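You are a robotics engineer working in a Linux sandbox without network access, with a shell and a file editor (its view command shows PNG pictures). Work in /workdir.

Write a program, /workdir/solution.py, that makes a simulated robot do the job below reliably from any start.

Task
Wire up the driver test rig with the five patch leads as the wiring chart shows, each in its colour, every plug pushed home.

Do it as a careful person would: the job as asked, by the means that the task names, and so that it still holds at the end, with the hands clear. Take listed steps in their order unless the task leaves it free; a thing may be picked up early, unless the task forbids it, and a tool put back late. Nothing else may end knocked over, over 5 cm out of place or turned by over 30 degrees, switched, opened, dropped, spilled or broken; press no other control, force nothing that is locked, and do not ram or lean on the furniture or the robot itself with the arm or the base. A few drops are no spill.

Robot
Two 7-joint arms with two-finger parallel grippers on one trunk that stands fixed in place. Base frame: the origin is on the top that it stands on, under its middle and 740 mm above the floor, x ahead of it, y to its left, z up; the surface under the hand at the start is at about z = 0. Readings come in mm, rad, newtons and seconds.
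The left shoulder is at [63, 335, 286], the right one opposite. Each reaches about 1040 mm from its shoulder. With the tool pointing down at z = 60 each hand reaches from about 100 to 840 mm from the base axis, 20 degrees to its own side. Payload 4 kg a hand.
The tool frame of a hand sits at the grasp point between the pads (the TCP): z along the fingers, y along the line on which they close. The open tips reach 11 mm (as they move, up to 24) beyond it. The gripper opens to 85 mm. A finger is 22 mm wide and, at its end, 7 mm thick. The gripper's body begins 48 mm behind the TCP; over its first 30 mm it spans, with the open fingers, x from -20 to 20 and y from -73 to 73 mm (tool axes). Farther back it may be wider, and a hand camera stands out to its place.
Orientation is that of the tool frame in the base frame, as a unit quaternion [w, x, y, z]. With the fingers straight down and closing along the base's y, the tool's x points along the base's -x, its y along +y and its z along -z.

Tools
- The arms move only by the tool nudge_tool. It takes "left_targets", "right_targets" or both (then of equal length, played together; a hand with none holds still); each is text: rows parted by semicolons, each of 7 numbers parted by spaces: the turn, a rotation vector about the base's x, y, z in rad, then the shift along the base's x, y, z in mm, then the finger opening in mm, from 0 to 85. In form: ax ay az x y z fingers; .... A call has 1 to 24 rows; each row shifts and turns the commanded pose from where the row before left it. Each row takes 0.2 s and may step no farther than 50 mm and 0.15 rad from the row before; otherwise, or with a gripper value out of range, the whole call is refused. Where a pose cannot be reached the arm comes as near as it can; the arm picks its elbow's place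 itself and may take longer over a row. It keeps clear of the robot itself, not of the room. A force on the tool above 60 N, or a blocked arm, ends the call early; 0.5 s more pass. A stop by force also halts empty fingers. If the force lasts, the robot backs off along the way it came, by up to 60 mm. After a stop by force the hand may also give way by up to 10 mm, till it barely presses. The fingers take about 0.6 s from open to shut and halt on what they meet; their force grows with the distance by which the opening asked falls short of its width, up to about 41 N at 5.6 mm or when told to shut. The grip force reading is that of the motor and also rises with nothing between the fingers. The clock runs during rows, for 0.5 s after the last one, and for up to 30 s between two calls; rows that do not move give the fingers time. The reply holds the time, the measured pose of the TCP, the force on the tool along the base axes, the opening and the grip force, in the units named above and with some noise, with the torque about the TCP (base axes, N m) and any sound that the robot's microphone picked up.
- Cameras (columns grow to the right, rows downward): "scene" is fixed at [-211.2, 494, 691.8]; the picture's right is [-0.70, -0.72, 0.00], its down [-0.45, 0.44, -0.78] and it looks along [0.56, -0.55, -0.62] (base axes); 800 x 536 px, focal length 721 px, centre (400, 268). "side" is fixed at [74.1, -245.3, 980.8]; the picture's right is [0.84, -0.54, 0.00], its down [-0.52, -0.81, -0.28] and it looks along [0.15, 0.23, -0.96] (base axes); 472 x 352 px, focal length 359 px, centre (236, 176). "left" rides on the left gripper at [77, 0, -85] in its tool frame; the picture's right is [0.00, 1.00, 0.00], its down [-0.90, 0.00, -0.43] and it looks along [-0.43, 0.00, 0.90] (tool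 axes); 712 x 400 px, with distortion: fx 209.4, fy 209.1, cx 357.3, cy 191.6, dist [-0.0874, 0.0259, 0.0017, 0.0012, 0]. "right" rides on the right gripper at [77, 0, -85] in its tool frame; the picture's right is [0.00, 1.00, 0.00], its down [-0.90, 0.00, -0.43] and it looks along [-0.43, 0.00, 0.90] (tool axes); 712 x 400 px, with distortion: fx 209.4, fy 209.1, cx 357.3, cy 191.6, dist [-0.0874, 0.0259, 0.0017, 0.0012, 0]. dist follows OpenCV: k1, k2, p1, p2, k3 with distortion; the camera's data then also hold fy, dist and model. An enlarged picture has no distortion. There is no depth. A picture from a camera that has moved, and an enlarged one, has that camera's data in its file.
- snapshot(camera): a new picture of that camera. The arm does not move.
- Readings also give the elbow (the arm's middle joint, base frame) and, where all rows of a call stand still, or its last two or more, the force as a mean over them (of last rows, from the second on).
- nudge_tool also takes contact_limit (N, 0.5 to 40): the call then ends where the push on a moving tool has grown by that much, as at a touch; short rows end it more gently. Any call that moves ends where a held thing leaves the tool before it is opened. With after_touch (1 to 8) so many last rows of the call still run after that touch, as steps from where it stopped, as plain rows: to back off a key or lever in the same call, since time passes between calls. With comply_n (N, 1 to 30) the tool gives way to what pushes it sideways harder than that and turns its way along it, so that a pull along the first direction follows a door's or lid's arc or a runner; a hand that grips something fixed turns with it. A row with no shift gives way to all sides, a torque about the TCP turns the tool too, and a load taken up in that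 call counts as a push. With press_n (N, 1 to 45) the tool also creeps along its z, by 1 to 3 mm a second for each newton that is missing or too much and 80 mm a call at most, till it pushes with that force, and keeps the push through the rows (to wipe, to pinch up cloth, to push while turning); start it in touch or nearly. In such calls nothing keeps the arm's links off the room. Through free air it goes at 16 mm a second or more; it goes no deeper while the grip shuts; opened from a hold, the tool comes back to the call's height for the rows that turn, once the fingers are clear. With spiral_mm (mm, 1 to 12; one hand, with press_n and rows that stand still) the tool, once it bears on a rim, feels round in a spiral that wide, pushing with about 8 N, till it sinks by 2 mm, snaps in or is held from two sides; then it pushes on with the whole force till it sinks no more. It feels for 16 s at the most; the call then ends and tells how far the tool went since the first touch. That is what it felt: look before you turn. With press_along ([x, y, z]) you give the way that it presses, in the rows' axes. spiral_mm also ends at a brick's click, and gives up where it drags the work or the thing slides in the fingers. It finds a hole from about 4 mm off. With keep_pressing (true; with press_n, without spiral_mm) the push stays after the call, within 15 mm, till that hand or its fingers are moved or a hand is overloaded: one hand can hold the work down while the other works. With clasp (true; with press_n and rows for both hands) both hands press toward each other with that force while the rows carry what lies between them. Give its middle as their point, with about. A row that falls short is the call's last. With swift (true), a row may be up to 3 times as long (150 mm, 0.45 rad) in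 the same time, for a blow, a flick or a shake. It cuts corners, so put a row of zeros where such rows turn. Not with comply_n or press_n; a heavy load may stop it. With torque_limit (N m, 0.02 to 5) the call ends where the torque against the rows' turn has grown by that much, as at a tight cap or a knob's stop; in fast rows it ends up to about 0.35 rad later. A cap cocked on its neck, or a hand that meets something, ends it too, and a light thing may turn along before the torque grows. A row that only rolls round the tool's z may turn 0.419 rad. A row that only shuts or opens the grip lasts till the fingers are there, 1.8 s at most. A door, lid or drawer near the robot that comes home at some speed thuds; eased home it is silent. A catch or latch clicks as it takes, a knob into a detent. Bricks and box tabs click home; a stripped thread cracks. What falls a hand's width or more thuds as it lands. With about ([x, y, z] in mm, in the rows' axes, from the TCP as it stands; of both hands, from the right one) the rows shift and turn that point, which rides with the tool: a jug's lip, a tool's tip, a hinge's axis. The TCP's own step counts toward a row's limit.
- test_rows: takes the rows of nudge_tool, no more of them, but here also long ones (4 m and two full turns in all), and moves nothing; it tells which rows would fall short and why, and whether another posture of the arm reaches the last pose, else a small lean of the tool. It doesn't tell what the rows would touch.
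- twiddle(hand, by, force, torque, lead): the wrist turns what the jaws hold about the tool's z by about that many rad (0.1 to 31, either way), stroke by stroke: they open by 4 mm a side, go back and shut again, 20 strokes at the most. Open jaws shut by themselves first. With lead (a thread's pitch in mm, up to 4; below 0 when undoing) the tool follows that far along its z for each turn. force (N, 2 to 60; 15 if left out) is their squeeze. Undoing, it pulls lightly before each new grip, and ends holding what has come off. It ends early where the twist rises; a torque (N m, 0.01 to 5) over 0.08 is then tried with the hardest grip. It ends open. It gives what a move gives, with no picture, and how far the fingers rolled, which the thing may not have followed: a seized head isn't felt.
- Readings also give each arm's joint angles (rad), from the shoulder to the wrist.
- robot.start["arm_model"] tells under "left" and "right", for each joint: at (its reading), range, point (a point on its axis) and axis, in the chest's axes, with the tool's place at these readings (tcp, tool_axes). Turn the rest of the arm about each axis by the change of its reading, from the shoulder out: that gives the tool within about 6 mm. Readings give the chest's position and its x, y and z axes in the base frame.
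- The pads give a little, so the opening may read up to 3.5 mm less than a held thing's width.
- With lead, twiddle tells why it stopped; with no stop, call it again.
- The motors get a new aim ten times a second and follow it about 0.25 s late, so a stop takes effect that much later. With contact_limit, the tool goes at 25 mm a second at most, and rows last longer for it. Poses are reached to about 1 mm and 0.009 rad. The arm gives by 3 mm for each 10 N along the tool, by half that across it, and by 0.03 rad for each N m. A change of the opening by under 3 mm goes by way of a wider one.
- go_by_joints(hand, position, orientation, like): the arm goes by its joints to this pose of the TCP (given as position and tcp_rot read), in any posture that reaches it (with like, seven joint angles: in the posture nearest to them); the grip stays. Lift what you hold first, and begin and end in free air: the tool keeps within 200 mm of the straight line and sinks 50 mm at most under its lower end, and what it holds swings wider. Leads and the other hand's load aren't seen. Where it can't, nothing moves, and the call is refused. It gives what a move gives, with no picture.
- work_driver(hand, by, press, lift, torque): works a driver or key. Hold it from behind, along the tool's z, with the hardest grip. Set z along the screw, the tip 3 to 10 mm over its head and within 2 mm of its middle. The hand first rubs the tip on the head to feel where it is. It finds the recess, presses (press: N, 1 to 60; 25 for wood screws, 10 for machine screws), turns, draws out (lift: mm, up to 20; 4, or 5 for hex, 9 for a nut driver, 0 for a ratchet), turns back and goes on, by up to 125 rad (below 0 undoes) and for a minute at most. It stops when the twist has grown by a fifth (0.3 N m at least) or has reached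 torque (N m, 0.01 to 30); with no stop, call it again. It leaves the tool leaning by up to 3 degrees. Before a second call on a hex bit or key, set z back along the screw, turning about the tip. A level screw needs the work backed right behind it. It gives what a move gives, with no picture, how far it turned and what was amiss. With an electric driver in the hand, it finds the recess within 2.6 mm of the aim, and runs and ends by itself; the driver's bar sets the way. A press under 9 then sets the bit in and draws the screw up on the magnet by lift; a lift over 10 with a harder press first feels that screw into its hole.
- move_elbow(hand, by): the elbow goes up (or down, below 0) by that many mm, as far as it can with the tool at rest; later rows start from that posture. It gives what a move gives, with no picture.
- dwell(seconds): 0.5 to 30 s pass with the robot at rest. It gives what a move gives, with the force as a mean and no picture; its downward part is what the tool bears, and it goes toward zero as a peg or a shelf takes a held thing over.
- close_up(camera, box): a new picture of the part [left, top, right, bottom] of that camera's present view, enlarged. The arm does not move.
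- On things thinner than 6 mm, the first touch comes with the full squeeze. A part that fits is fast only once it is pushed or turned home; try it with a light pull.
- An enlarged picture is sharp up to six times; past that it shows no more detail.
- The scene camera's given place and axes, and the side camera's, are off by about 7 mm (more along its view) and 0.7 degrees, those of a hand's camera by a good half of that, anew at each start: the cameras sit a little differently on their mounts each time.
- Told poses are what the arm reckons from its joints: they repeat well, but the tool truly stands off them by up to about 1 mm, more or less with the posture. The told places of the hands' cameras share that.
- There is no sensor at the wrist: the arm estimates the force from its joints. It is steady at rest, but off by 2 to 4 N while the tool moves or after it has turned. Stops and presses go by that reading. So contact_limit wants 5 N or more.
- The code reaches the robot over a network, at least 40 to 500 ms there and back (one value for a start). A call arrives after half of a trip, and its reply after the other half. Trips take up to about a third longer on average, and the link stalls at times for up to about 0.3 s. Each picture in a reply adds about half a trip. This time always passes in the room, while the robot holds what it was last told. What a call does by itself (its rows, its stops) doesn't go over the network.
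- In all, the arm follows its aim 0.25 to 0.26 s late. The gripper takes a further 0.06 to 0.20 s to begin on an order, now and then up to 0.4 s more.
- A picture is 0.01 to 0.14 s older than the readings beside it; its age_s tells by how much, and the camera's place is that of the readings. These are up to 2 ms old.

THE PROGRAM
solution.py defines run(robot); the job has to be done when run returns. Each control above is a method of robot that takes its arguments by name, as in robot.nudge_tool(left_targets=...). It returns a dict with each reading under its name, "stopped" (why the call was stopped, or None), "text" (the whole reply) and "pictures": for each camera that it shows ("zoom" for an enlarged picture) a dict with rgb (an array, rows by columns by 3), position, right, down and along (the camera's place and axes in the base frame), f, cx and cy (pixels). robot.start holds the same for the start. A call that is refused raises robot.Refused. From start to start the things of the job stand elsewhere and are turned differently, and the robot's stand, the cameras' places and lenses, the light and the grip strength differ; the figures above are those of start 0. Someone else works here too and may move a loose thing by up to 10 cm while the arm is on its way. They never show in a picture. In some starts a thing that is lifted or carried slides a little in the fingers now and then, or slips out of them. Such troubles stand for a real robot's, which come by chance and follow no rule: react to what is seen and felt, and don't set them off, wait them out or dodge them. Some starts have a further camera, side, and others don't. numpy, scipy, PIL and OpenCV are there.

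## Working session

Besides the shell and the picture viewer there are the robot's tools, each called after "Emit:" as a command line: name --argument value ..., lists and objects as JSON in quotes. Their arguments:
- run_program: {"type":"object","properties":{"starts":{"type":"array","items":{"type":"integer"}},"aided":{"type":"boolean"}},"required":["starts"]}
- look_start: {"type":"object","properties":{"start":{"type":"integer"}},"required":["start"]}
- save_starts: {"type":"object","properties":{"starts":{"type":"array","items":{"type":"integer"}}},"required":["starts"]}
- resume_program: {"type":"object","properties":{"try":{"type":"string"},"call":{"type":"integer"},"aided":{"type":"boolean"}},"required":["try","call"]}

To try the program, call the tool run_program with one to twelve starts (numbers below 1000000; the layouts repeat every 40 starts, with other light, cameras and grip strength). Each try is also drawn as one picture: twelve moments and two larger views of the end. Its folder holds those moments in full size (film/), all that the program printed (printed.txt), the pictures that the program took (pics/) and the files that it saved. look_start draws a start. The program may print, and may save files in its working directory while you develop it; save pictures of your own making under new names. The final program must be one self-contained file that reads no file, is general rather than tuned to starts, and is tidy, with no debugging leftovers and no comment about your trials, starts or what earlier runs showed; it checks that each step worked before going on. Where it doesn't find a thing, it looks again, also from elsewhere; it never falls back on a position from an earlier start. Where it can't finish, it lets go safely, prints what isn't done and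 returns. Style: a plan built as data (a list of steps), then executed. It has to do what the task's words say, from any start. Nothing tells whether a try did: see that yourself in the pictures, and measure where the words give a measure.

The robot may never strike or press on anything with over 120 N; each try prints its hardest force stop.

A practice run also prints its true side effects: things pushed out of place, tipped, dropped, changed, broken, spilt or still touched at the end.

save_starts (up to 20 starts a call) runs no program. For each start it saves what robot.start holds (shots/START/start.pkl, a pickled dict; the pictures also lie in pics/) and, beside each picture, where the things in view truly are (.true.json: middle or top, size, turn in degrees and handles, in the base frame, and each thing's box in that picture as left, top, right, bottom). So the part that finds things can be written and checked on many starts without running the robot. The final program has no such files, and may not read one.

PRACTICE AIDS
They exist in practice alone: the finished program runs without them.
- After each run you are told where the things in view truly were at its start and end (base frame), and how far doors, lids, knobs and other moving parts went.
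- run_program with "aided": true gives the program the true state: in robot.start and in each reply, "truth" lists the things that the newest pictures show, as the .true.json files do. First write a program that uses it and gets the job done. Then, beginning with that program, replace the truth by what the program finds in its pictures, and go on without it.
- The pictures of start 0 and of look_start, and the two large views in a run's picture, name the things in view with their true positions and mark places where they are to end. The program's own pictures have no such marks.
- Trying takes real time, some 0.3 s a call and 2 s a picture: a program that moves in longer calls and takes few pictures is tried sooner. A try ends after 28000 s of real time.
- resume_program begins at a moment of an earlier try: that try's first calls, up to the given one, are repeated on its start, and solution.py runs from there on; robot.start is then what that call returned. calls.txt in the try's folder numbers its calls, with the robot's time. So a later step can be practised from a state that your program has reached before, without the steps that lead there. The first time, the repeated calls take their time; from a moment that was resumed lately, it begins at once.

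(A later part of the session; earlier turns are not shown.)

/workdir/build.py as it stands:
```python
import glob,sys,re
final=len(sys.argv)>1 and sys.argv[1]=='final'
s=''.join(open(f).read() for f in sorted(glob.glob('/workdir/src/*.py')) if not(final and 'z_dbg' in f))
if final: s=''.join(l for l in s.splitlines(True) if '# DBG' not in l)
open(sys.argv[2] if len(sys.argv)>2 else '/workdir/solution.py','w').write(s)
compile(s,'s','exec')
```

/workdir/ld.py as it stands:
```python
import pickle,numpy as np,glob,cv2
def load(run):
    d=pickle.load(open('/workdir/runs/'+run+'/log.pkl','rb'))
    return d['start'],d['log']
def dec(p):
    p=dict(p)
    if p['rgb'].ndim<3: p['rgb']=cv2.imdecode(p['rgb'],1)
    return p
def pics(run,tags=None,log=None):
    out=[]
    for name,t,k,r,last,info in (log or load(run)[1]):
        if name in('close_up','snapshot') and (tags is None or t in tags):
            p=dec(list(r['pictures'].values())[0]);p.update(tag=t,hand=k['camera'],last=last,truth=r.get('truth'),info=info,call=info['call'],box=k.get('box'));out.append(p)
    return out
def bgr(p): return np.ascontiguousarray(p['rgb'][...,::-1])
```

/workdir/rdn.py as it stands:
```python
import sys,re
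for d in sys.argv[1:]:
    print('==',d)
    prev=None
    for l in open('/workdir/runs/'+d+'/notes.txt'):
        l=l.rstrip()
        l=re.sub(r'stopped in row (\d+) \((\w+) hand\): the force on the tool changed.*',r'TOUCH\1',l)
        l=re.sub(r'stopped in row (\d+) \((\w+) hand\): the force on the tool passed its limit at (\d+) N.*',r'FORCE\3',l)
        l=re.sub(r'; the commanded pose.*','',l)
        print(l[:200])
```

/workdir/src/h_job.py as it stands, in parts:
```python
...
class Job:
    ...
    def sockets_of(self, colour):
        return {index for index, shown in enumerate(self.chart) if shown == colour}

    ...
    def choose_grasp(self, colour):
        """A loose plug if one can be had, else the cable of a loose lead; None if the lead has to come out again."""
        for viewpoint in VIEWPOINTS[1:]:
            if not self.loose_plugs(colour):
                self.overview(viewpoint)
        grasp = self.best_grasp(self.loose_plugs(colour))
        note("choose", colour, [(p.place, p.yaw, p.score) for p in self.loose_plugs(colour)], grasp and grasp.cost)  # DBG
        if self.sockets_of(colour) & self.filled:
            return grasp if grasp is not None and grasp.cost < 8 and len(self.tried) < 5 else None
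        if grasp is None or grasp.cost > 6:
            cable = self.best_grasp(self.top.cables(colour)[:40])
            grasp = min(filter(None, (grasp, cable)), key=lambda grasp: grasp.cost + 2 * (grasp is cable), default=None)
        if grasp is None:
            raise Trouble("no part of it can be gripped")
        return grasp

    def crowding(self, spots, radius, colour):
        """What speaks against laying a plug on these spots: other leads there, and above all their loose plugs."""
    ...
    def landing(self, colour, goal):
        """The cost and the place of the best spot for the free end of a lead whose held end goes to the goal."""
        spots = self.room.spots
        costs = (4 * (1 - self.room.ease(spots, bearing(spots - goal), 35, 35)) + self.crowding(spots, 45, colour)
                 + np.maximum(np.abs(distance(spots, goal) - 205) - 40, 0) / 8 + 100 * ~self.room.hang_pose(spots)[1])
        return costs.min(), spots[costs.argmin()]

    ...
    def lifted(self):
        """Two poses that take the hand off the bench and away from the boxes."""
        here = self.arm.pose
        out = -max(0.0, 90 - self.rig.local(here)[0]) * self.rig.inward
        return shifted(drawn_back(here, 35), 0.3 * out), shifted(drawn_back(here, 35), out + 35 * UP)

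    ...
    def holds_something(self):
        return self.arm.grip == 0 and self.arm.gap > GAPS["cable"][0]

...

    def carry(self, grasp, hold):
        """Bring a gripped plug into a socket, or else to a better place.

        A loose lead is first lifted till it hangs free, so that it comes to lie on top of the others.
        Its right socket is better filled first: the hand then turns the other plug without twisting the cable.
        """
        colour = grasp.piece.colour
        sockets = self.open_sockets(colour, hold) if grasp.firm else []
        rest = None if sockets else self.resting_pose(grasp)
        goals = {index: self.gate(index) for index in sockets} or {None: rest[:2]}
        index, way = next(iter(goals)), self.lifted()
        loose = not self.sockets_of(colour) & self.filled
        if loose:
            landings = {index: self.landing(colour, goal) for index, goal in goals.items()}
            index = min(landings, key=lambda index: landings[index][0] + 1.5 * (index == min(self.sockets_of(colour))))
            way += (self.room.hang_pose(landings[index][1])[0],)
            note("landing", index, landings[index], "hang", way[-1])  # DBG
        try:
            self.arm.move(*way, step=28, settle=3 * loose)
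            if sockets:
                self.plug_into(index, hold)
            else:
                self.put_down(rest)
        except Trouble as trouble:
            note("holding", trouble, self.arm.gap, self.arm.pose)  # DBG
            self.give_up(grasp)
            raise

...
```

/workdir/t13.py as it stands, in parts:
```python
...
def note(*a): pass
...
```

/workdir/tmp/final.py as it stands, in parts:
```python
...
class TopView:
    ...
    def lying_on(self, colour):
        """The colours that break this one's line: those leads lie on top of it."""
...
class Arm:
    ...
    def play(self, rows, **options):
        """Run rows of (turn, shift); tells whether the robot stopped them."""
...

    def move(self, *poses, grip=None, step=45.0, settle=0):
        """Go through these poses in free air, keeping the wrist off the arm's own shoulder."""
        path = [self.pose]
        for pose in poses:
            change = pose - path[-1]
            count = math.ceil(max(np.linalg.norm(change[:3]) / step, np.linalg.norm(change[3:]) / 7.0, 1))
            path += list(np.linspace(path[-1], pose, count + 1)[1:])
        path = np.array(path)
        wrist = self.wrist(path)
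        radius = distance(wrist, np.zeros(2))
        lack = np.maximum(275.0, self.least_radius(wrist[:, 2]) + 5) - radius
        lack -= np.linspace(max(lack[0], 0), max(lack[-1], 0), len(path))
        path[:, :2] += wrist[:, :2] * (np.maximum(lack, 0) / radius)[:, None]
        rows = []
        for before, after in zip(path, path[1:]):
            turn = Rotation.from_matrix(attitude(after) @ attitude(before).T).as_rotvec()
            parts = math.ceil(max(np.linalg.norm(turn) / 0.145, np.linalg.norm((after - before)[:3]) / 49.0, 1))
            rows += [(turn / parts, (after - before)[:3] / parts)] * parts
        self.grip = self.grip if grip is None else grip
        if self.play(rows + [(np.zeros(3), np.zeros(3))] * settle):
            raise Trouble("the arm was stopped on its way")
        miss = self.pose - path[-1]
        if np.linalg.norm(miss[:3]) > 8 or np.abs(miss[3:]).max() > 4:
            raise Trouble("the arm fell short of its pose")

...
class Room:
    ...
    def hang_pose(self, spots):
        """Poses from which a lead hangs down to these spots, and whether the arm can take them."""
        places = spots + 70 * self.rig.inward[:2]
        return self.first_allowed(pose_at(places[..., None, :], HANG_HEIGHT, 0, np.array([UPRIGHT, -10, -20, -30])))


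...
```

```bash
cd /workdir; cat > mv.py <<'E'
import sys
from ld import *
for run in sys.argv[1:]:
    st,L=load(run);last={}
    notes=[l.split() for l in open(f'runs/{run}/notes.txt')]
    work=[(int(w[0]),w[3]) for w in notes if len(w)>3 and w[2]=='choose']
    for c,r in [(0,st)]+[(e[5]['call'],e[3]) for e in L]:
        t=r.get('truth')
        if not t: continue
        t=t['things'] if isinstance(t,dict) else t
        cur=[x[1] for x in work if x[0]<c];
        for x in t:
            if 'lead' in x['name'] or 'chart' in x['name']:
                n=x['name'].split()[0];p=np.array(x['centre'])
                if n in last and n not in cur and np.linalg.norm(p-last[n][1])>25: print(run,n,last[n][0],c,last[n][1],p,'working',cur[-1:])
                last[n]=(c,p)
E
python3 mv.py $(ls runs | grep -E '^01[2-5]')
```

```text
012_start24 green 171 172 [ 267. -188.    3.] [245. -57.  30.] working ['black']
012_start31 black 26 27 [ 305. -258.    3.] [ 172. -224.    2.] working ['green']
013_start31 black 26 27 [ 305. -258.    3.] [301. -61. 137.] working ['green']
013_start31 black 27 28 [301. -61. 137.] [ 318. -199.    5.] working ['green']
013_start31 black 53 54 [ 319. -199.    5.] [357. -58.   3.] working ['green']
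015_start36 blue 67 68 [327.  10.   3.] [320. 203.  51.] working ['yellow']
015_start36 blue 68 69 [320. 203.  51.] [290. 230.   4.] working ['yellow']
```

```bash
cd /workdir; python3 - <<'E'
p='src/h_job.py';s=open(p).read()
s=s.replace('''    def carry(self, grasp, hold):''','''    def hang_up(self, colour, pose):
        """Lift a loose lead till it hangs free. If it catches on wired leads, their plugs have to be checked."""
        gently = {"contact_limit": 12} if self.filled else {}
        try:
            self.arm.move(*self.lifted(), pose, step=28, settle=3, **gently)
        except Trouble:
            if self.holds_something():
                above = self.top.lying_on(colour)
                self.doubtful |= {index for index in self.filled if self.chart[index] in above} or self.filled
            raise

    def carry(self, grasp, hold):''')
a=s.index('        index, way = next(iter(goals))');b=s.index('            if sockets:\n                self.plug_into')
s=s[:a]+'''        try:
            if self.sockets_of(colour) & self.filled:
                index = next(iter(goals))
                self.arm.move(*self.lifted(), step=28)
            else:
                landings = {index: self.landing(colour, goal) for index, goal in goals.items()}
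                index = min(landings, key=lambda index: landings[index][0] + 1.5 * (index == min(self.sockets_of(colour))))
                note("landing", index, landings[index])  # DBG
                self.hang_up(colour, self.room.hang_pose(landings[index][1])[0])
'''+s[b:]
open(p,'w').write(s)
p='src/f_arms.py';s=open(p).read()
s=s.replace("def move(self, *poses, grip=None, step=45.0, settle=0):","def move(self, *poses, grip=None, step=45.0, settle=0, **options):")
s=s.replace("if self.play(rows + [(np.zeros(3), np.zeros(3))] * settle):","if self.play(rows + [(np.zeros(3), np.zeros(3))] * settle, **options):")
open(p,'w').write(s)
E
python3 build.py; python3 build.py final tmp/final.py; sed -n '/def hang_up/,/def advance/p' src/h_job.py
```

```text
    def hang_up(self, colour, pose):
        """Lift a loose lead till it hangs free. If it catches on wired leads, their plugs have to be checked."""
        gently = {"contact_limit": 12} if self.filled else {}
        try:
            self.arm.move(*self.lifted(), pose, step=28, settle=3, **gently)
        except Trouble:
            if self.holds_something():
                above = self.top.lying_on(colour)
                self.doubtful |= {index for index in self.filled if self.chart[index] in above} or self.filled
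            raise

    def carry(self, grasp, hold):
        """Bring a gripped plug into a socket, or else to a better place.

        A loose lead is first lifted till it hangs free, so that it comes to lie on top of the others.
        Its right socket is better filled first: the hand then turns the other plug without twisting the cable.
        """
        colour = grasp.piece.colour
        sockets = self.open_sockets(colour, hold) if grasp.firm else []
        rest = None if sockets else self.resting_pose(grasp)
        goals = {index: self.gate(index) for index in sockets} or {None: rest[:2]}
        try:
            if self.sockets_of(colour) & self.filled:
                index = next(iter(goals))
                self.arm.move(*self.lifted(), step=28)
            else:
                landings = {index: self.landing(colour, goal) for index, goal in goals.items()}
                index = min(landings, key=lambda index: landings[index][0] + 1.5 * (index == min(self.sockets_of(colour))))
                note("landing", index, landings[index])  # DBG
                self.hang_up(colour, self.room.hang_pose(landings[index][1])[0])
            if sockets:
                self.plug_into(index, hold)
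            else:
                self.put_down(rest)
        except Trouble as trouble:
            note("holding", trouble, self.arm.gap, self.arm.pose)  # DBG
            self.give_up(grasp)
            raise

    def advance(self, colour):
```

Emit:
run_program --starts '[1011,2014,3018,4022,5023,6024,7035,8039,9031,10036,11001,12025]' --aided true

```text
start 1011: the program ran to its end; ended at 584 s after 251 calls; force stops 0; side effects: none; picture: runs/016_start1011/film.png
truly, at the start (base frame, mm): red patch lead middle [271.0, 68.0, 5.0]; red banana plug middle [195.0, 159.0, 6.0], turned 32.0 degrees; red banana plug middle [228.0, 167.0, 6.0], turned 35.0 degrees; yellow patch lead middle [323.0, -44.0, 2.0]; yellow banana plug middle [330.0, 61.0, 6.0], turned 2.0 degrees; yellow banana plug middle [372.0, 62.0, 6.0], turned 2.0 degrees; black patch lead middle [304.0, -407.0, 2.0]; black banana plug middle [229.0, -320.0, 6.0], turned 30.0 degrees; black banana plug middle [265.0, -299.0, 6.0], turned 30.0 degrees; blue patch lead middle [259.0, 78.0, 2.0]; blue banana plug middle [302.0, 184.0, 6.0], turned -33.0 degrees; blue banana plug middle [338.0, 161.0, 6.0], turned -32.0 degrees; green patch lead middle [397.0, -176.0, 2.0]; green banana plug middle [338.0, -82.0, 6.0], turned 30.0 degrees; green banana plug middle [374.0, -61.0, 6.0], turned 30.0 degrees; wiring chart middle [649.0, -60.0, 133.0], turned -90.0 degrees
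truly, at the end (base frame, mm): red patch lead middle [316.0, 160.0, 18.0]; red banana plug middle [422.0, 231.0, 36.0], turned -90.0 degrees; red banana plug middle [422.0, 101.0, 36.0], turned -90.0 degrees; yellow patch lead middle [358.0, 90.0, 13.0]; yellow banana plug middle [422.0, -26.0, 36.0], turned -90.0 degrees; yellow banana plug middle [422.0, 179.0, 36.0], turned -91.0 degrees; black patch lead middle [316.0, -13.0, 27.0]; black banana plug middle [422.0, -75.0, 36.0], turned 91.0 degrees; black banana plug middle [422.0, 49.0, 36.0], turned 90.0 degrees; blue patch lead middle [323.0, -182.0, 20.0]; blue banana plug middle [422.0, -253.0, 36.0], turned -90.0 degrees; blue banana plug middle [422.0, -129.0, 36.0], turned 90.0 degrees; green patch lead middle [321.0, -236.0, 25.0]; green banana plug middle [422.0, -305.0, 36.0], turned -90.0 degrees; green banana plug middle [422.0, -178.0, 36.0], turned 90.0 degrees; wiring chart middle [649.0, -60.0, 133.0], turned -90.0 degrees
10 []
All five leads are wired.

start 2014: the program ran to its end; ended at 685 s after 320 calls; force stops 0; side effects: none; picture: runs/016_start2014/film.png
truly, at the start (base frame, mm): red patch lead middle [218.0, 266.0, 2.0]; red banana plug middle [170.0, 370.0, 6.0], turned 14.0 degrees; red banana plug middle [211.0, 381.0, 6.0], turned 14.0 degrees; yellow patch lead middle [182.0, 96.0, 2.0]; yellow banana plug middle [124.0, 195.0, 6.0], turned 20.0 degrees; yellow banana plug middle [164.0, 209.0, 6.0], turned 20.0 degrees; black patch lead middle [298.0, -184.0, 2.0]; black banana plug middle [282.0, -70.0, 6.0], turned -3.0 degrees; black banana plug middle [324.0, -72.0, 6.0], turned -3.0 degrees; blue patch lead middle [298.0, 186.0,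 2.0]; blue banana plug middle [261.0, 294.0, 6.0], turned 8.0 degrees; blue banana plug middle [303.0, 300.0, 6.0], turned 8.0 degrees; green patch lead middle [246.0, -88.0, 2.0]; green banana plug middle [234.0, 26.0, 6.0], turned -5.0 degrees; green banana plug middle [276.0, 23.0, 6.0], turned -4.0 degrees; wiring chart middle [599.0, 90.0, 133.0], turned -90.0 degrees
truly, at the end (base frame, mm): red patch lead middle [284.0, 319.0, 19.0]; red banana plug middle [372.0, 381.0, 36.0], turned -92.0 degrees; red banana plug middle [372.0, 251.0, 36.0], turned 89.0 degrees; yellow patch lead middle [276.0, 224.0, 18.0]; yellow banana plug middle [371.0, 329.0, 36.0], turned 96.0 degrees; yellow banana plug middle [372.0, 124.0, 36.0], turned 90.0 degrees; black patch lead middle [266.0, 134.0, 15.0]; black banana plug middle [372.0, 199.0, 36.0], turned -89.0 degrees; black banana plug middle [372.0, 75.0, 36.0], turned -90.0 degrees; blue patch lead middle [268.0, -50.0, 18.0]; blue banana plug middle [372.0, 21.0, 36.0], turned -90.0 degrees; blue banana plug middle [372.0, -103.0, 36.0], turned -89.0 degrees; green patch lead middle [266.0, -93.0, 16.0]; green banana plug middle [372.0, -28.0, 36.0], turned -89.0 degrees; green banana plug middle [372.0, -155.0, 36.0], turned -89.0 degrees; wiring chart middle [599.0, 90.0, 133.0], turned -90.0 degrees
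The yellow lead: the plug did not snap home.
10 []
All five leads are wired.

start 3018: the program ran to its end; ended at 1039 s after 469 calls; force stops 0; side effects: none; picture: runs/016_start3018/film.png
truly, at the start (base frame, mm): red patch lead middle [165.0, 89.0, 2.0]; red banana plug middle [96.0, 180.0, 6.0], turned 27.0 degrees; red banana plug middle [133.0, 199.0, 6.0], turned 27.0 degrees; yellow patch lead middle [270.0, -125.0, 4.0]; yellow banana plug middle [224.0, -18.0, 6.0], turned 14.0 degrees; yellow banana plug middle [264.0, -12.0, 6.0], turned 11.0 degrees; black patch lead middle [358.0, -488.0, 2.0]; black banana plug middle [319.0, -381.0, 6.0], turned 9.0 degrees; black banana plug middle [361.0, -374.0, 6.0], turned 9.0 degrees; blue patch lead middle [314.0, -86.0, 2.0]; blue banana plug middle [338.0, 26.0, 6.0], turned -17.0 degrees; blue banana plug middle [375.0, 11.0, 6.0], turned -22.0 degrees; green patch lead middle [335.0, -308.0, 2.0]; green banana plug middle [322.0, -205.0, 6.0], turned -1.0 degrees; green banana plug middle [364.0, -206.0, 6.0], turned -1.0 degrees; wiring chart middle [649.0, -110.0, 133.0], turned -90.0 degrees
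truly, at the end (base frame, mm): red patch lead middle [354.0, 120.0, 21.0]; red banana plug middle [422.0, 181.0, 36.0], turned -90.0 degrees; red banana plug middle [422.0, 51.0, 36.0], turned 91.0 degrees; yellow patch lead middle [336.0, 8.0, 40.0]; yellow banana plug middle [422.0, -76.0, 36.0], turned -85.0 degrees; yellow banana plug middle [422.0, 129.0, 36.0], turned -89.0 degrees; black patch lead middle [387.0, -55.0, 35.0]; black banana plug middle [423.0, -125.0, 36.0], turned -90.0 degrees; black banana plug middle [422.0, -1.0, 36.0], turned -88.0 degrees; blue patch lead middle [323.0, -263.0, 30.0]; blue banana plug middle [423.0, -303.0, 36.0], turned 90.0 degrees; blue banana plug middle [422.0, -179.0, 36.0], turned 89.0 degrees; green patch lead middle [390.0, -270.0, 14.0]; green banana plug middle [423.0, -355.0, 36.0], turned -90.0 degrees; green banana plug middle [423.0, -228.0, 36.0], turned -90.0 degrees; wiring chart middle [649.0, -110.0, 133.0], turned -90.0 degrees
The blue lead: the arm was stopped on its way.
The blue lead: the arm was stopped on its way.
The blue lead: the plug is not where it was seen.
The blue lead: the plug did not snap home.
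The blue lead: the plug is not where it was seen.
The blue lead: the plug is not where it was seen.
The blue lead: the plug did not snap home.
The blue lead: the plug is not where it was seen.
The blue lead: the plug is not where it was seen.
The blue lead: the plug did not snap home.
The blue lead: the arm fell short of its pose.
The blue lead: the cable is not where it was seen.
10 []
All five leads are wired.

start 4022: the program ran to its end; ended at 664 s after 314 calls; force stops 0; side effects: none; picture: runs/016_start4022/film.png
truly, at the start (base frame, mm): red patch lead middle [144.0, 161.0, 2.0]; red banana plug middle [122.0, 273.0, 6.0], turned 0.0 degrees; red banana plug middle [164.0, 273.0, 6.0], turned 0.0 degrees; yellow patch lead middle [182.0, -10.0, 2.0]; yellow banana plug middle [193.0, 99.0, 6.0], turned -20.0 degrees; yellow banana plug middle [212.0, 100.0, 6.0], turned -6.0 degrees; black patch lead middle [211.0, -257.0, 2.0]; black banana plug middle [233.0, -145.0, 6.0], turned -22.0 degrees; black banana plug middle [272.0, -160.0, 6.0], turned -22.0 degrees; blue patch lead middle [306.0, 85.0, 2.0]; blue banana plug middle [281.0, 197.0, 6.0], turned 2.0 degrees; blue banana plug middle [323.0, 198.0, 6.0], turned 2.0 degrees; green patch lead middle [361.0, -125.0, 2.0]; green banana plug middle [348.0, -12.0, 6.0], turned -4.0 degrees; green banana plug middle [390.0, -14.0, 6.0], turned -4.0 degrees; wiring chart middle [642.0, 23.0, 133.0], turned -91.0 degrees
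truly, at the end (base frame, mm): red patch lead middle [319.0, 253.0, 22.0]; red banana plug middle [422.0, 201.0, 36.0], turned 90.0 degrees; red banana plug middle [422.0, 331.0, 36.0], turned -92.0 degrees; yellow patch lead middle [331.0, 170.0, 26.0]; yellow banana plug middle [422.0, 74.0, 36.0], turned 90.0 degrees; yellow banana plug middle [422.0, 279.0, 36.0], turned 88.0 degrees; black patch lead middle [330.0, 93.0, 18.0]; black banana plug middle [422.0, 25.0, 36.0], turned -89.0 degrees; black banana plug middle [422.0, 149.0, 36.0], turned -89.0 degrees; blue patch lead middle [324.0, -76.0, 26.0]; blue banana plug middle [423.0, -153.0, 36.0], turned -90.0 degrees; blue banana plug middle [422.0, -29.0, 36.0], turned 90.0 degrees; green patch lead middle [363.0, -119.0, 20.0]; green banana plug middle [423.0, -205.0, 36.0], turned -90.0 degrees; green banana plug middle [423.0, -78.0, 36.0], turned 90.0 degrees; wiring chart middle [642.0, 23.0, 133.0], turned -91.0 degrees
The yellow lead: the fingers landed on something.
The yellow lead: the fingers landed on something.
The yellow lead: the fingers landed on something.
10 []
All five leads are wired.

start 5023: the program ran to its end; ended at 586 s after 256 calls; force stops 0; side effects: none; picture: runs/016_start5023/film.png
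truly, at the start (base frame, mm): red patch lead middle [82.0, 49.0, 2.0]; red banana plug middle [53.0, 160.0, 6.0], turned 4.0 degrees; red banana plug middle [94.0, 163.0, 6.0], turned 5.0 degrees; yellow patch lead middle [114.0, -114.0, 2.0]; yellow banana plug middle [135.0, -1.0, 6.0], turned -21.0 degrees; yellow banana plug middle [174.0, -16.0, 6.0], turned -21.0 degrees; black patch lead middle [172.0, -322.0, 2.0]; black banana plug middle [127.0, -217.0, 6.0], turned 13.0 degrees; black banana plug middle [167.0, -208.0, 6.0], turned 13.0 degrees; blue patch lead middle [336.0, 84.0, 2.0]; blue banana plug middle [281.0, 185.0, 6.0], turned 18.0 degrees; blue banana plug middle [321.0, 198.0, 6.0], turned 18.0 degrees; green patch lead middle [345.0, -322.0, 2.0]; green banana plug middle [300.0, -216.0, 6.0], turned 13.0 degrees; green banana plug middle [341.0, -207.0, 6.0], turned 13.0 degrees; wiring chart middle [595.0, -68.0, 133.0], turned -91.0 degrees
truly, at the end (base frame, mm): red patch lead middle [289.0, 185.0, 19.0]; red banana plug middle [372.0, 101.0, 36.0], turned -90.0 degrees; red banana plug middle [372.0, 231.0, 36.0], turned 90.0 degrees; yellow patch lead middle [277.0, 76.0, 15.0]; yellow banana plug middle [372.0, 179.0, 36.0], turned -89.0 degrees; yellow banana plug middle [373.0, -26.0, 36.0], turned -90.0 degrees; black patch lead middle [265.0, -17.0, 17.0]; black banana plug middle [372.0, 49.0, 36.0], turned -90.0 degrees; black banana plug middle [373.0, -75.0, 36.0], turned -90.0 degrees; blue patch lead middle [276.0, -191.0, 19.0]; blue banana plug middle [373.0, -253.0, 36.0], turned -90.0 degrees; blue banana plug middle [373.0, -129.0, 36.0], turned -90.0 degrees; green patch lead middle [277.0, -244.0, 17.0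]; green banana plug middle [373.0, -305.0, 36.0], turned -90.0 degrees; green banana plug middle [372.0, -178.0, 36.0], turned -88.0 degrees; wiring chart middle [595.0, -68.0, 133.0], turned -91.0 degrees
10 []
All five leads are wired.

start 6024: the program ran to its end; ended at 467 s after 234 calls; force stops 0; side effects: none; picture: runs/016_start6024/film.png
truly, at the start (base frame, mm): red patch lead middle [385.0, 206.0, 2.0]; red banana plug middle [331.0, 307.0, 6.0], turned 18.0 degrees; red banana plug middle [371.0, 319.0, 6.0], turned 18.0 degrees; yellow patch lead middle [226.0, -94.0, 2.0]; yellow banana plug middle [154.0, -21.0, 6.0], turned 33.0 degrees; yellow banana plug middle [189.0, 1.0, 6.0], turned 33.0 degrees; black patch lead middle [215.0, -271.0, 2.0]; black banana plug middle [228.0, -157.0, 6.0], turned -17.0 degrees; black banana plug middle [268.0, -170.0, 6.0], turned -17.0 degrees; blue patch lead middle [294.0, 80.0, 2.0]; blue banana plug middle [295.0, 195.0, 6.0], turned -11.0 degrees; blue banana plug middle [336.0, 187.0, 6.0], turned -11.0 degrees; green patch lead middle [267.0, -188.0, 3.0]; green banana plug middle [306.0, -80.0, 6.0], turned -30.0 degrees; green banana plug middle [342.0, -101.0, 6.0], turned -30.0 degrees; wiring chart middle [649.0, -10.0, 133.0], turned -90.0 degrees
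truly, at the end (base frame, mm): red patch lead middle [365.0, 239.0, 17.0]; red banana plug middle [422.0, 151.0, 36.0], turned -89.0 degrees; red banana plug middle [422.0, 281.0, 36.0], turned -90.0 degrees; yellow patch lead middle [331.0, 123.0, 15.0]; yellow banana plug middle [422.0, 229.0, 36.0], turned -89.0 degrees; yellow banana plug middle [422.0, 24.0, 36.0], turned -90.0 degrees; black patch lead middle [353.0, 71.0, 20.0]; black banana plug middle [422.0, -25.0, 36.0], turned -90.0 degrees; black banana plug middle [422.0, 99.0, 36.0], turned -89.0 degrees; blue patch lead middle [328.0, -140.0, 16.0]; blue banana plug middle [423.0, -203.0, 36.0], turned -90.0 degrees; blue banana plug middle [422.0, -79.0, 36.0], turned -90.0 degrees; green patch lead middle [383.0, -181.0, 20.0]; green banana plug middle [423.0, -255.0, 36.0], turned -90.0 degrees; green banana plug middle [423.0, -128.0, 36.0], turned -91.0 degrees; wiring chart middle [649.0, -10.0, 133.0], turned -90.0 degrees
10 []
All five leads are wired.

start 7035: the program ran to its end; ended at 621 s after 256 calls; force stops 0; side effects: none; picture: runs/016_start7035/film.png
truly, at the start (base frame, mm): red patch lead middle [202.0, 175.0, 2.0]; red banana plug middle [145.0, 274.0, 6.0], turned 19.0 degrees; red banana plug middle [185.0, 288.0, 6.0], turned 19.0 degrees; yellow patch lead middle [126.0, -174.0, 2.0]; yellow banana plug middle [97.0, -63.0, 6.0], turned 4.0 degrees; yellow banana plug middle [138.0, -60.0, 6.0], turned 4.0 degrees; black patch lead middle [191.0, -343.0, 4.0]; black banana plug middle [165.0, -225.0, 6.0], turned 3.0 degrees; black banana plug middle [201.0, -236.0, 6.0], turned 5.0 degrees; blue patch lead middle [281.0, 121.0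, 2.0]; blue banana plug middle [278.0, 236.0, 6.0], turned -9.0 degrees; blue banana plug middle [320.0, 229.0, 6.0], turned -9.0 degrees; green patch lead middle [242.0, -304.0, 2.0]; green banana plug middle [293.0, -201.0, 6.0], turned -37.0 degrees; green banana plug middle [327.0, -227.0, 6.0], turned -39.0 degrees; wiring chart middle [593.0, -69.0, 133.0], turned -89.0 degrees
truly, at the end (base frame, mm): red patch lead middle [269.0, 153.0, 18.0]; red banana plug middle [372.0, 231.0, 36.0], turned -90.0 degrees; red banana plug middle [372.0, 101.0, 36.0], turned 89.0 degrees; yellow patch lead middle [275.0, 74.0, 18.0]; yellow banana plug middle [372.0, 179.0, 36.0], turned -89.0 degrees; yellow banana plug middle [372.0, -26.0, 36.0], turned -89.0 degrees; black patch lead middle [266.0, -17.0, 16.0]; black banana plug middle [372.0, 49.0, 36.0], turned -90.0 degrees; black banana plug middle [372.0, -75.0, 36.0], turned -89.0 degrees; blue patch lead middle [266.0, -192.0, 17.0]; blue banana plug middle [373.0, -129.0, 36.0], turned -90.0 degrees; blue banana plug middle [373.0, -253.0, 36.0], turned -91.0 degrees; green patch lead middle [278.0, -243.0, 17.0]; green banana plug middle [373.0, -305.0, 36.0], turned -90.0 degrees; green banana plug middle [373.0, -178.0, 36.0], turned -90.0 degrees; wiring chart middle [593.0, -69.0, 133.0], turned -89.0 degrees
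The red lead: the arm was stopped on its way.
10 ['thud']
All five leads are wired.

start 8039: the program ran to its end; ended at 455 s after 232 calls; force stops 0; side effects: none; picture: runs/016_start8039/film.png
truly, at the start (base frame, mm): red patch lead middle [241.0, 224.0, 2.0]; red banana plug middle [262.0, 337.0, 6.0], turned -21.0 degrees; red banana plug middle [301.0, 322.0, 6.0], turned -21.0 degrees; yellow patch lead middle [272.0, -108.0, 2.0]; yellow banana plug middle [204.0, -16.0, 6.0], turned 26.0 degrees; yellow banana plug middle [241.0, 2.0, 6.0], turned 26.0 degrees; black patch lead middle [308.0, -402.0, 3.0]; black banana plug middle [285.0, -289.0, 6.0], turned 1.0 degrees; black banana plug middle [328.0, -289.0, 6.0], turned -1.0 degrees; blue patch lead middle [316.0, 70.0, 2.0]; blue banana plug middle [308.0, 184.0, 6.0], turned -6.0 degrees; blue banana plug middle [350.0, 179.0, 6.0], turned -6.0 degrees; green patch lead middle [345.0, -261.0, 2.0]; green banana plug middle [344.0, -147.0, 6.0], turned -10.0 degrees; green banana plug middle [386.0, -154.0, 6.0], turned -10.0 degrees; wiring chart middle [649.0, -10.0, 133.0], turned -90.0 degrees
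truly, at the end (base frame, mm): red patch lead middle [316.0, 212.0, 16.0]; red banana plug middle [422.0, 281.0, 36.0], turned -89.0 degrees; red banana plug middle [422.0, 151.0, 36.0], turned -90.0 degrees; yellow patch lead middle [325.0, 124.0, 18.0]; yellow banana plug middle [422.0, 229.0, 36.0], turned -89.0 degrees; yellow banana plug middle [422.0, 24.0, 36.0], turned -89.0 degrees; black patch lead middle [326.0, 38.0, 17.0]; black banana plug middle [422.0, -25.0, 36.0], turned -90.0 degrees; black banana plug middle [422.0, 99.0, 36.0], turned -90.0 degrees; blue patch lead middle [316.0, -142.0, 17.0]; blue banana plug middle [422.0, -79.0, 36.0], turned -89.0 degrees; blue banana plug middle [423.0, -203.0, 36.0], turned -89.0 degrees; green patch lead middle [328.0, -194.0, 16.0]; green banana plug middle [423.0, -255.0, 36.0], turned -90.0 degrees; green banana plug middle [423.0, -128.0, 36.0], turned -89.0 degrees; wiring chart middle [649.0, -10.0, 133.0], turned -90.0 degrees
10 []
All five leads are wired.

start 9031: the program ran to its end; ended at 693 s after 342 calls; force stops 0; side effects: none; picture: runs/016_start9031/film.png
truly, at the start (base frame, mm): red patch lead middle [143.0, 159.0, 2.0]; red banana plug middle [139.0, 273.0, 6.0], turned -9.0 degrees; red banana plug middle [181.0, 267.0, 6.0], turned -9.0 degrees; yellow patch lead middle [219.0, -20.0, 2.0]; yellow banana plug middle [238.0, 93.0, 6.0], turned -20.0 degrees; yellow banana plug middle [277.0, 79.0, 6.0], turned -20.0 degrees; black patch lead middle [305.0, -257.0, 3.0]; black banana plug middle [231.0, -170.0, 6.0], turned 29.0 degrees; black banana plug middle [267.0, -149.0, 6.0], turned 30.0 degrees; blue patch lead middle [319.0, 108.0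, 2.0]; blue banana plug middle [302.0, 223.0, 6.0], turned -7.0 degrees; blue banana plug middle [344.0, 218.0, 6.0], turned -7.0 degrees; green patch lead middle [307.0, -266.0, 5.0]; green banana plug middle [345.0, -157.0, 6.0], turned -35.0 degrees; green banana plug middle [382.0, -181.0, 6.0], turned -32.0 degrees; wiring chart middle [642.0, -19.0, 133.0], turned -91.0 degrees
truly, at the end (base frame, mm): red patch lead middle [370.0, 219.0, 15.0]; red banana plug middle [422.0, 281.0, 36.0], turned -90.0 degrees; red banana plug middle [422.0, 151.0, 36.0], turned 90.0 degrees; yellow patch lead middle [344.0, 125.0, 18.0]; yellow banana plug middle [422.0, 24.0, 36.0], turned -90.0 degrees; yellow banana plug middle [422.0, 229.0, 36.0], turned -87.0 degrees; black patch lead middle [317.0, 29.0, 16.0]; black banana plug middle [422.0, 99.0, 36.0], turned -89.0 degrees; black banana plug middle [422.0, -25.0, 36.0], turned -91.0 degrees; blue patch lead middle [315.0, -132.0, 22.0]; blue banana plug middle [422.0, -79.0, 36.0], turned -91.0 degrees; blue banana plug middle [422.0, -203.0, 36.0], turned -88.0 degrees; green patch lead middle [330.0, -190.0, 24.0]; green banana plug middle [423.0, -255.0, 36.0], turned -89.0 degrees; green banana plug middle [422.0, -128.0, 36.0], turned -88.0 degrees; wiring chart middle [642.0, -19.0, 133.0], turned -91.0 degrees
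The yellow lead: the arm was stopped on its way.
The black lead: the arm was stopped on its way.
10 []
All five leads are wired.

start 10036: the program ran to its end; ended at 561 s after 254 calls; force stops 0; side effects: none; picture: runs/016_start10036/film.png
truly, at the start (base frame, mm): red patch lead middle [224.0, 151.0, 2.0]; red banana plug middle [162.0, 233.0, 6.0], turned 15.0 degrees; red banana plug middle [202.0, 244.0, 6.0], turned 15.0 degrees; yellow patch lead middle [344.0, -12.0, 4.0]; yellow banana plug middle [331.0, 103.0, 6.0], turned -7.0 degrees; yellow banana plug middle [376.0, 97.0, 6.0], turned -1.0 degrees; black patch lead middle [253.0, -273.0, 2.0]; black banana plug middle [229.0, -161.0, 6.0], turned 1.0 degrees; black banana plug middle [271.0, -160.0, 6.0], turned 1.0 degrees; blue patch lead middle [327.0, 10.0, 3.0]; blue banana plug middle [250.0, 93.0, 6.0], turned 29.0 degrees; blue banana plug middle [285.0, 117.0, 6.0], turned 34.0 degrees; green patch lead middle [389.0, -242.0, 2.0]; green banana plug middle [332.0, -143.0, 6.0], turned 19.0 degrees; green banana plug middle [372.0, -129.0, 6.0], turned 19.0 degrees; wiring chart middle [649.0, -10.0, 133.0], turned -90.0 degrees
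truly, at the end (base frame, mm): red patch lead middle [345.0, 191.0, 25.0]; red banana plug middle [422.0, 151.0, 36.0], turned 91.0 degrees; red banana plug middle [422.0, 281.0, 36.0], turned -88.0 degrees; yellow patch lead middle [328.0, 128.0, 22.0]; yellow banana plug middle [422.0, 24.0, 36.0], turned 91.0 degrees; yellow banana plug middle [422.0, 229.0, 36.0], turned 92.0 degrees; black patch lead middle [380.0, 47.0, 19.0]; black banana plug middle [422.0, -25.0, 36.0], turned -90.0 degrees; black banana plug middle [422.0, 99.0, 36.0], turned -89.0 degrees; blue patch lead middle [319.0, -134.0, 23.0]; blue banana plug middle [423.0, -203.0, 36.0], turned -89.0 degrees; blue banana plug middle [423.0, -79.0, 36.0], turned 90.0 degrees; green patch lead middle [322.0, -180.0, 21.0]; green banana plug middle [423.0, -255.0, 36.0], turned -89.0 degrees; green banana plug middle [423.0, -128.0, 36.0], turned 90.0 degrees; wiring chart middle [649.0, -10.0, 133.0], turned -90.0 degrees
10 []
All five leads are wired.

start 11001: the program ran to its end; ended at 530 s after 267 calls; force stops 0; side effects: none; picture: runs/016_start11001/film.png
truly, at the start (base frame, mm): red patch lead middle [146.0, -4.0, 2.0]; red banana plug middle [133.0, 110.0, 6.0], turned -4.0 degrees; red banana plug middle [175.0, 107.0, 6.0], turned -4.0 degrees; yellow patch lead middle [176.0, -127.0, 3.0]; yellow banana plug middle [159.0, -14.0, 6.0], turned -9.0 degrees; yellow banana plug middle [204.0, -15.0, 6.0], turned -3.0 degrees; black patch lead middle [283.0, -485.0, 2.0]; black banana plug middle [332.0, -381.0, 6.0], turned -36.0 degrees; black banana plug middle [366.0, -406.0, 6.0], turned -36.0 degrees; blue patch lead middle [342.0, -44.0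, 2.0]; blue banana plug middle [320.0, 41.0, 6.0], turned 18.0 degrees; blue banana plug middle [360.0, 54.0, 6.0], turned 18.0 degrees; green patch lead middle [302.0, -207.0, 2.0]; green banana plug middle [338.0, -98.0, 6.0], turned -29.0 degrees; green banana plug middle [374.0, -117.0, 6.0], turned -28.0 degrees; wiring chart middle [649.0, -110.0, 133.0], turned -90.0 degrees
truly, at the end (base frame, mm): red patch lead middle [327.0, 114.0, 19.0]; red banana plug middle [422.0, 51.0, 36.0], turned -90.0 degrees; red banana plug middle [422.0, 181.0, 36.0], turned -90.0 degrees; yellow patch lead middle [326.0, 26.0, 17.0]; yellow banana plug middle [422.0, 129.0, 36.0], turned -90.0 degrees; yellow banana plug middle [422.0, -76.0, 36.0], turned -90.0 degrees; black patch lead middle [329.0, -68.0, 17.0]; black banana plug middle [422.0, -125.0, 36.0], turned -91.0 degrees; black banana plug middle [422.0, -1.0, 36.0], turned -90.0 degrees; blue patch lead middle [408.0, -221.0, 35.0]; blue banana plug middle [422.0, -303.0, 36.0], turned -90.0 degrees; blue banana plug middle [420.0, -179.0, 36.0], turned -91.0 degrees; green patch lead middle [327.0, -293.0, 18.0]; green banana plug middle [422.0, -355.0, 36.0], turned -90.0 degrees; green banana plug middle [422.0, -228.0, 36.0], turned -90.0 degrees; wiring chart middle [649.0, -110.0, 133.0], turned -90.0 degrees
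10 []
All five leads are wired.

start 12025: the program ran to its end; ended at 521 s after 250 calls; force stops 0; side effects: none; picture: runs/016_start12025/film.png
truly, at the start (base frame, mm): red patch lead middle [185.0, 269.0, 2.0]; red banana plug middle [192.0, 383.0, 6.0], turned -14.0 degrees; red banana plug middle [232.0, 373.0, 6.0], turned -14.0 degrees; yellow patch lead middle [277.0, -54.0, 2.0]; yellow banana plug middle [245.0, 56.0, 6.0], turned 6.0 degrees; yellow banana plug middle [287.0, 60.0, 6.0], turned 6.0 degrees; black patch lead middle [296.0, -283.0, 2.0]; black banana plug middle [214.0, -203.0, 6.0], turned 35.0 degrees; black banana plug middle [248.0, -179.0, 6.0], turned 35.0 degrees; blue patch lead middle [396.0, 134.0, 2.0]; blue banana plug middle [355.0, 241.0, 6.0], turned 10.0 degrees; blue banana plug middle [396.0, 248.0, 6.0], turned 10.0 degrees; green patch lead middle [378.0, -207.0, 2.0]; green banana plug middle [346.0, -97.0, 6.0], turned 6.0 degrees; green banana plug middle [388.0, -93.0, 6.0], turned 6.0 degrees; wiring chart middle [643.0, -6.0, 133.0], turned -88.0 degrees
truly, at the end (base frame, mm): red patch lead middle [317.0, 210.0, 17.0]; red banana plug middle [422.0, 281.0, 36.0], turned -91.0 degrees; red banana plug middle [422.0, 151.0, 36.0], turned -90.0 degrees; yellow patch lead middle [343.0, 126.0, 19.0]; yellow banana plug middle [422.0, 24.0, 36.0], turned -90.0 degrees; yellow banana plug middle [422.0, 229.0, 36.0], turned -89.0 degrees; black patch lead middle [315.0, 34.0, 17.0]; black banana plug middle [422.0, 99.0, 36.0], turned -90.0 degrees; black banana plug middle [422.0, -25.0, 36.0], turned -90.0 degrees; blue patch lead middle [326.0, -142.0, 18.0]; blue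 banana plug middle [423.0, -203.0, 36.0], turned -91.0 degrees; blue banana plug middle [423.0, -79.0, 36.0], turned -90.0 degrees; green patch lead middle [372.0, -171.0, 15.0]; green banana plug middle [423.0, -255.0, 36.0], turned -91.0 degrees; green banana plug middle [423.0, -128.0, 36.0], turned -90.0 degrees; wiring chart middle [643.0, -6.0, 133.0], turned -88.0 degrees
10 []
All five leads are wired.
```

```bash
cd /workdir; cat > seat.py <<'E'
import sys
from ld import *
# history of seated plugs whose depth changes
for run in sys.argv[1:]:
    st,L=load(run);hist={}
    for e in L:
        t=e[3].get('truth')
        if not t: continue
        t=t['things'] if isinstance(t,dict) else t
        for x in t:
            c=x['centre']
            if 'plug' in x['name'] and abs(c[2]-36)<4 and (418<c[0]<425 or 368<c[0]<375):
                key=next((k for k in hist if k[0]==x['name'] and abs(k[1]-c[1])<5),(x['name'],c[1]))
                h=hist.setdefault(key,[])
                if not h or h[-1][1]!=c[0]: h.append((e[5]['call'],c[0]))
    for k,h in hist.items():
        best=max(x[1] for x in h)
        if h[-1][1]%50<22 or (best-h[-1][1])>1: print(run,k,h)
E
python3 seat.py $(ls runs | grep -E '^01[2-6]'); python3 rdn.py 016_start11001 | grep -A14 "choose blue" | cut -c1-150; python3 rdn.py 016_start2014 | grep -A24 "choose yellow" | cut -c1-150
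```

```text
012_start11 ('black banana plug', 49.0) [(229, 421.0)]
012_start25 ('blue banana plug', -79.0) [(113, 424.0), (147, 422.0)]
013_start12 ('green banana plug', -128.0) [(214, 421.0)]
014_start30 ('blue banana plug', -303.0) [(179, 421.0)]
015_start39 ('blue banana plug', -203.0) [(32, 423.0), (198, 422.0), (200, 421.0)]
016_start11001 ('blue banana plug', -179.0) [(69, 420.0), (71, 421.0), (73, 420.0)]
016_start2014 ('yellow banana plug', 329.0) [(308, 371.0)]
21 t27 choose blue [[[321.9 41. ] 107.3 1.42] [[361.9 54.2] 107.3 1.35]] 0.87
23 t33 grasp (plug blue [319.6 41.3] 108.2 1.50) cost 0.00 firm True
26 t38 grip [322.6 32.2 25.8 108.2 3. 0. ] 24 gap 11.2
26 t38 landing 8 [0.01 [ 256.6 -146.6]]
29 t48 held [-0.5 0.2 1. ] 0.67
31 t52 enter 8 rise 1.00 roll -7.00 depth 7.93 [-2.6 0.2 1. ] gap 11.2 tilt 3.00
32 t54 push 14 depth 15.3 [-11.2 5.6 1.9] snap False gap 11.2
33 t56 push 15 depth 15.4 [-15. 5.8 5.2] None False gap 11.2
42 t66 choose blue [[[ 280.4 -148.7] -154.9 1.39]] 1.87
45 t75 grasp (plug blue [ 277.2 -150.8] -154.3 1.46) cost 2.42 firm True
48 t80 grip [ 283.1 -148. 25.8 205.7 3. 0. ] 32 gap 11.2
49 t82 put down [ 255.9 -107.5 27.8 55.7 3. 0. ]
58 t98 choose blue [[[244.3 -97.1] 121.2 1.44]] 0.77
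60 t104 grasp (plug blue [240.9 -95.8] 121.2 1.49) cost 0.71 firm True
63 t109 grip [ 245.9 -104. 25.8 121.2 3. 0. ] 32 gap 11.5
66 t115 held [-0.7 0.2 0. ] 0.68
68 t120 enter 6 rise 1.00 roll 0.00 depth 7.27 [-3. -0.2 1.1] gap 11.5 tilt 3.23
69 t122 push 14 depth 13.0 [-14.3 9.5 4.3] None False gap 11.5
70 t123 push 20 depth 13.7 [-21.5 2.4 3.9] None False gap 11.5
71 t125 push 27 depth 14.7 [-25.6 4. 3.7] snap False gap 11.5
72 t126 push 15 depth 15.0 [-31.5 4.8 1.5] None False gap 11.5
82 t138 choose green [[[ 375.7 -117.8] 60.6 1.42] [[341.2 -94.1] 55.1 1.42]] 0.29
84 t142 grasp (plug green [340.2 -93.8] 55.5 1.50) cost 0.26 firm True
87 t148 grip [ 334.8 -101.7 25.8 55.5 3. 0. ] 24 gap 11.2
87 t148 landing 9 [0.00 [ 276.6 -146.6]]
90 t168 held [-0.3 0. 0. ] 0.63
92 t173 enter 9 rise 1.00 roll -14.0 depth 7.02 [-1.9 2.4 1.6] gap 11.2 tilt 3.00
229 t480 choose yellow [[[125.3 194.4] 110.0 1.42] [[164.5 208.8] 108.8 1.39]] 2.79
231 t487 grasp (plug yellow [123.5 198.1] 110.0 1.47) cost 0.04 firm False
234 t492 grip [128.5 184.4 27.7 110. 22. 0. ] 24 gap 11.2
234 t492 landing None [1.96 [ 185.6 -146.7]]
235 t515 put down [168.8 85.1 29.7 110. 22. 0. ]
243 t530 choose yellow [[[172.4 99.9] 87.9 1.43] [[ 187.6 -136.1] -55.7 1.35]] 0.33
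245 t535 grasp (plug yellow [ 186. -136.4] -54.9 1.50) cost 1.52 firm True
248 t540 grip [ 180.5 -128.6 25.8 -54.9 3. 0. ] 32 gap 11.2
248 t540 landing 4 [0.64 [145.7 53.4]]
251 t563 held [-0.8 0. -0.4] 0.75
253 t567 enter 4 rise 1.00 roll 0.00 depth 6.95 [-3.3 2.6 -2.3] gap 11.2 tilt 3.28
254 t570 push 14 depth 16.0 [-14. -0.7 8.1] snap False gap 11.2
255 t571 push 15 depth 16.0 [-18.5 0.1 2.1] None False gap 11.2
264 t581 choose yellow [[[102.4 90.4] 131.8 1.38]] 0.59
266 t588 grasp (plug yellow [101.4 92.1] 131.8 1.46) cost 0.19 firm True
269 t594 grip [107.8 84.9 25.8 131.8 3. 0. ] 24 gap 10.9
272 t600 held [-0.7 2. -9.6] 0.58
274 t604 enter 1 rise 1.00 roll 0.00 depth 4.15 [-6.9 -0.5 -1.8] gap 11.2 tilt 2.77
275 t606 lever 5.94 [-4.8 -2.2 11.9] gap 11.2
276 t607 levered 8.10 [-12.4 0.4 10.4] gap 11.2
277 t609 push 14 depth 10.6 [-25.1 -2.2 13.3] None False gap 10.9
278 t611 push 20 depth 10.7 [-32. -0.1 5.9] None False gap 10.9
279 t612 push 27 depth 12.8 [-38.2 -2.6 6.2] None False gap 10.9
281 t616 PULL 1
282 t620 holding the plug did not snap home 10.9 [321.1 328.5 60.3 -0.3 2.9 0.1]
283 t621 put down [285.5 152.3 27.8 71.8 3. 0. ]
285 t627 TROUBLE the plug did not snap home
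293 t639 choose yellow [[[295.7 156.6] 76.1 1.18]] 4.47
295 t644 grasp (plug yellow [295.1 157.7] 73.4 1.34) cost 4.70 firm True
298 t650 grip [293.2 151.4 25.8 73.4 3. 0. ] 32 gap 12.0
301 t655 held [-2.4 1.5 -9. ] 0.57
303 t659 enter 1 rise 1.00 roll 0.00 depth 4.39 [-5.5 1. -0.6] gap 12.0 tilt 2.77
304 t661 lever 6.08 [-7.5 1.1 9.5] gap 12.0
305 t662 levered 6.61 [-10.7 0.7 13.1] gap 12.0
306 t664 push 14 depth 11.2 [-20.2 -3. 4.7] None False gap 12.0
307 t666 push 20 depth 11.9 [-29.3 0.7 6.5] None False gap 12.0
308 t667 push 27 depth 18.2 [-29.5 -0.3 -4.7] snap False gap 11.5
309 t668 push 15 depth 18.4 [-34. -2.2 -1.4] None False gap 11.5
```

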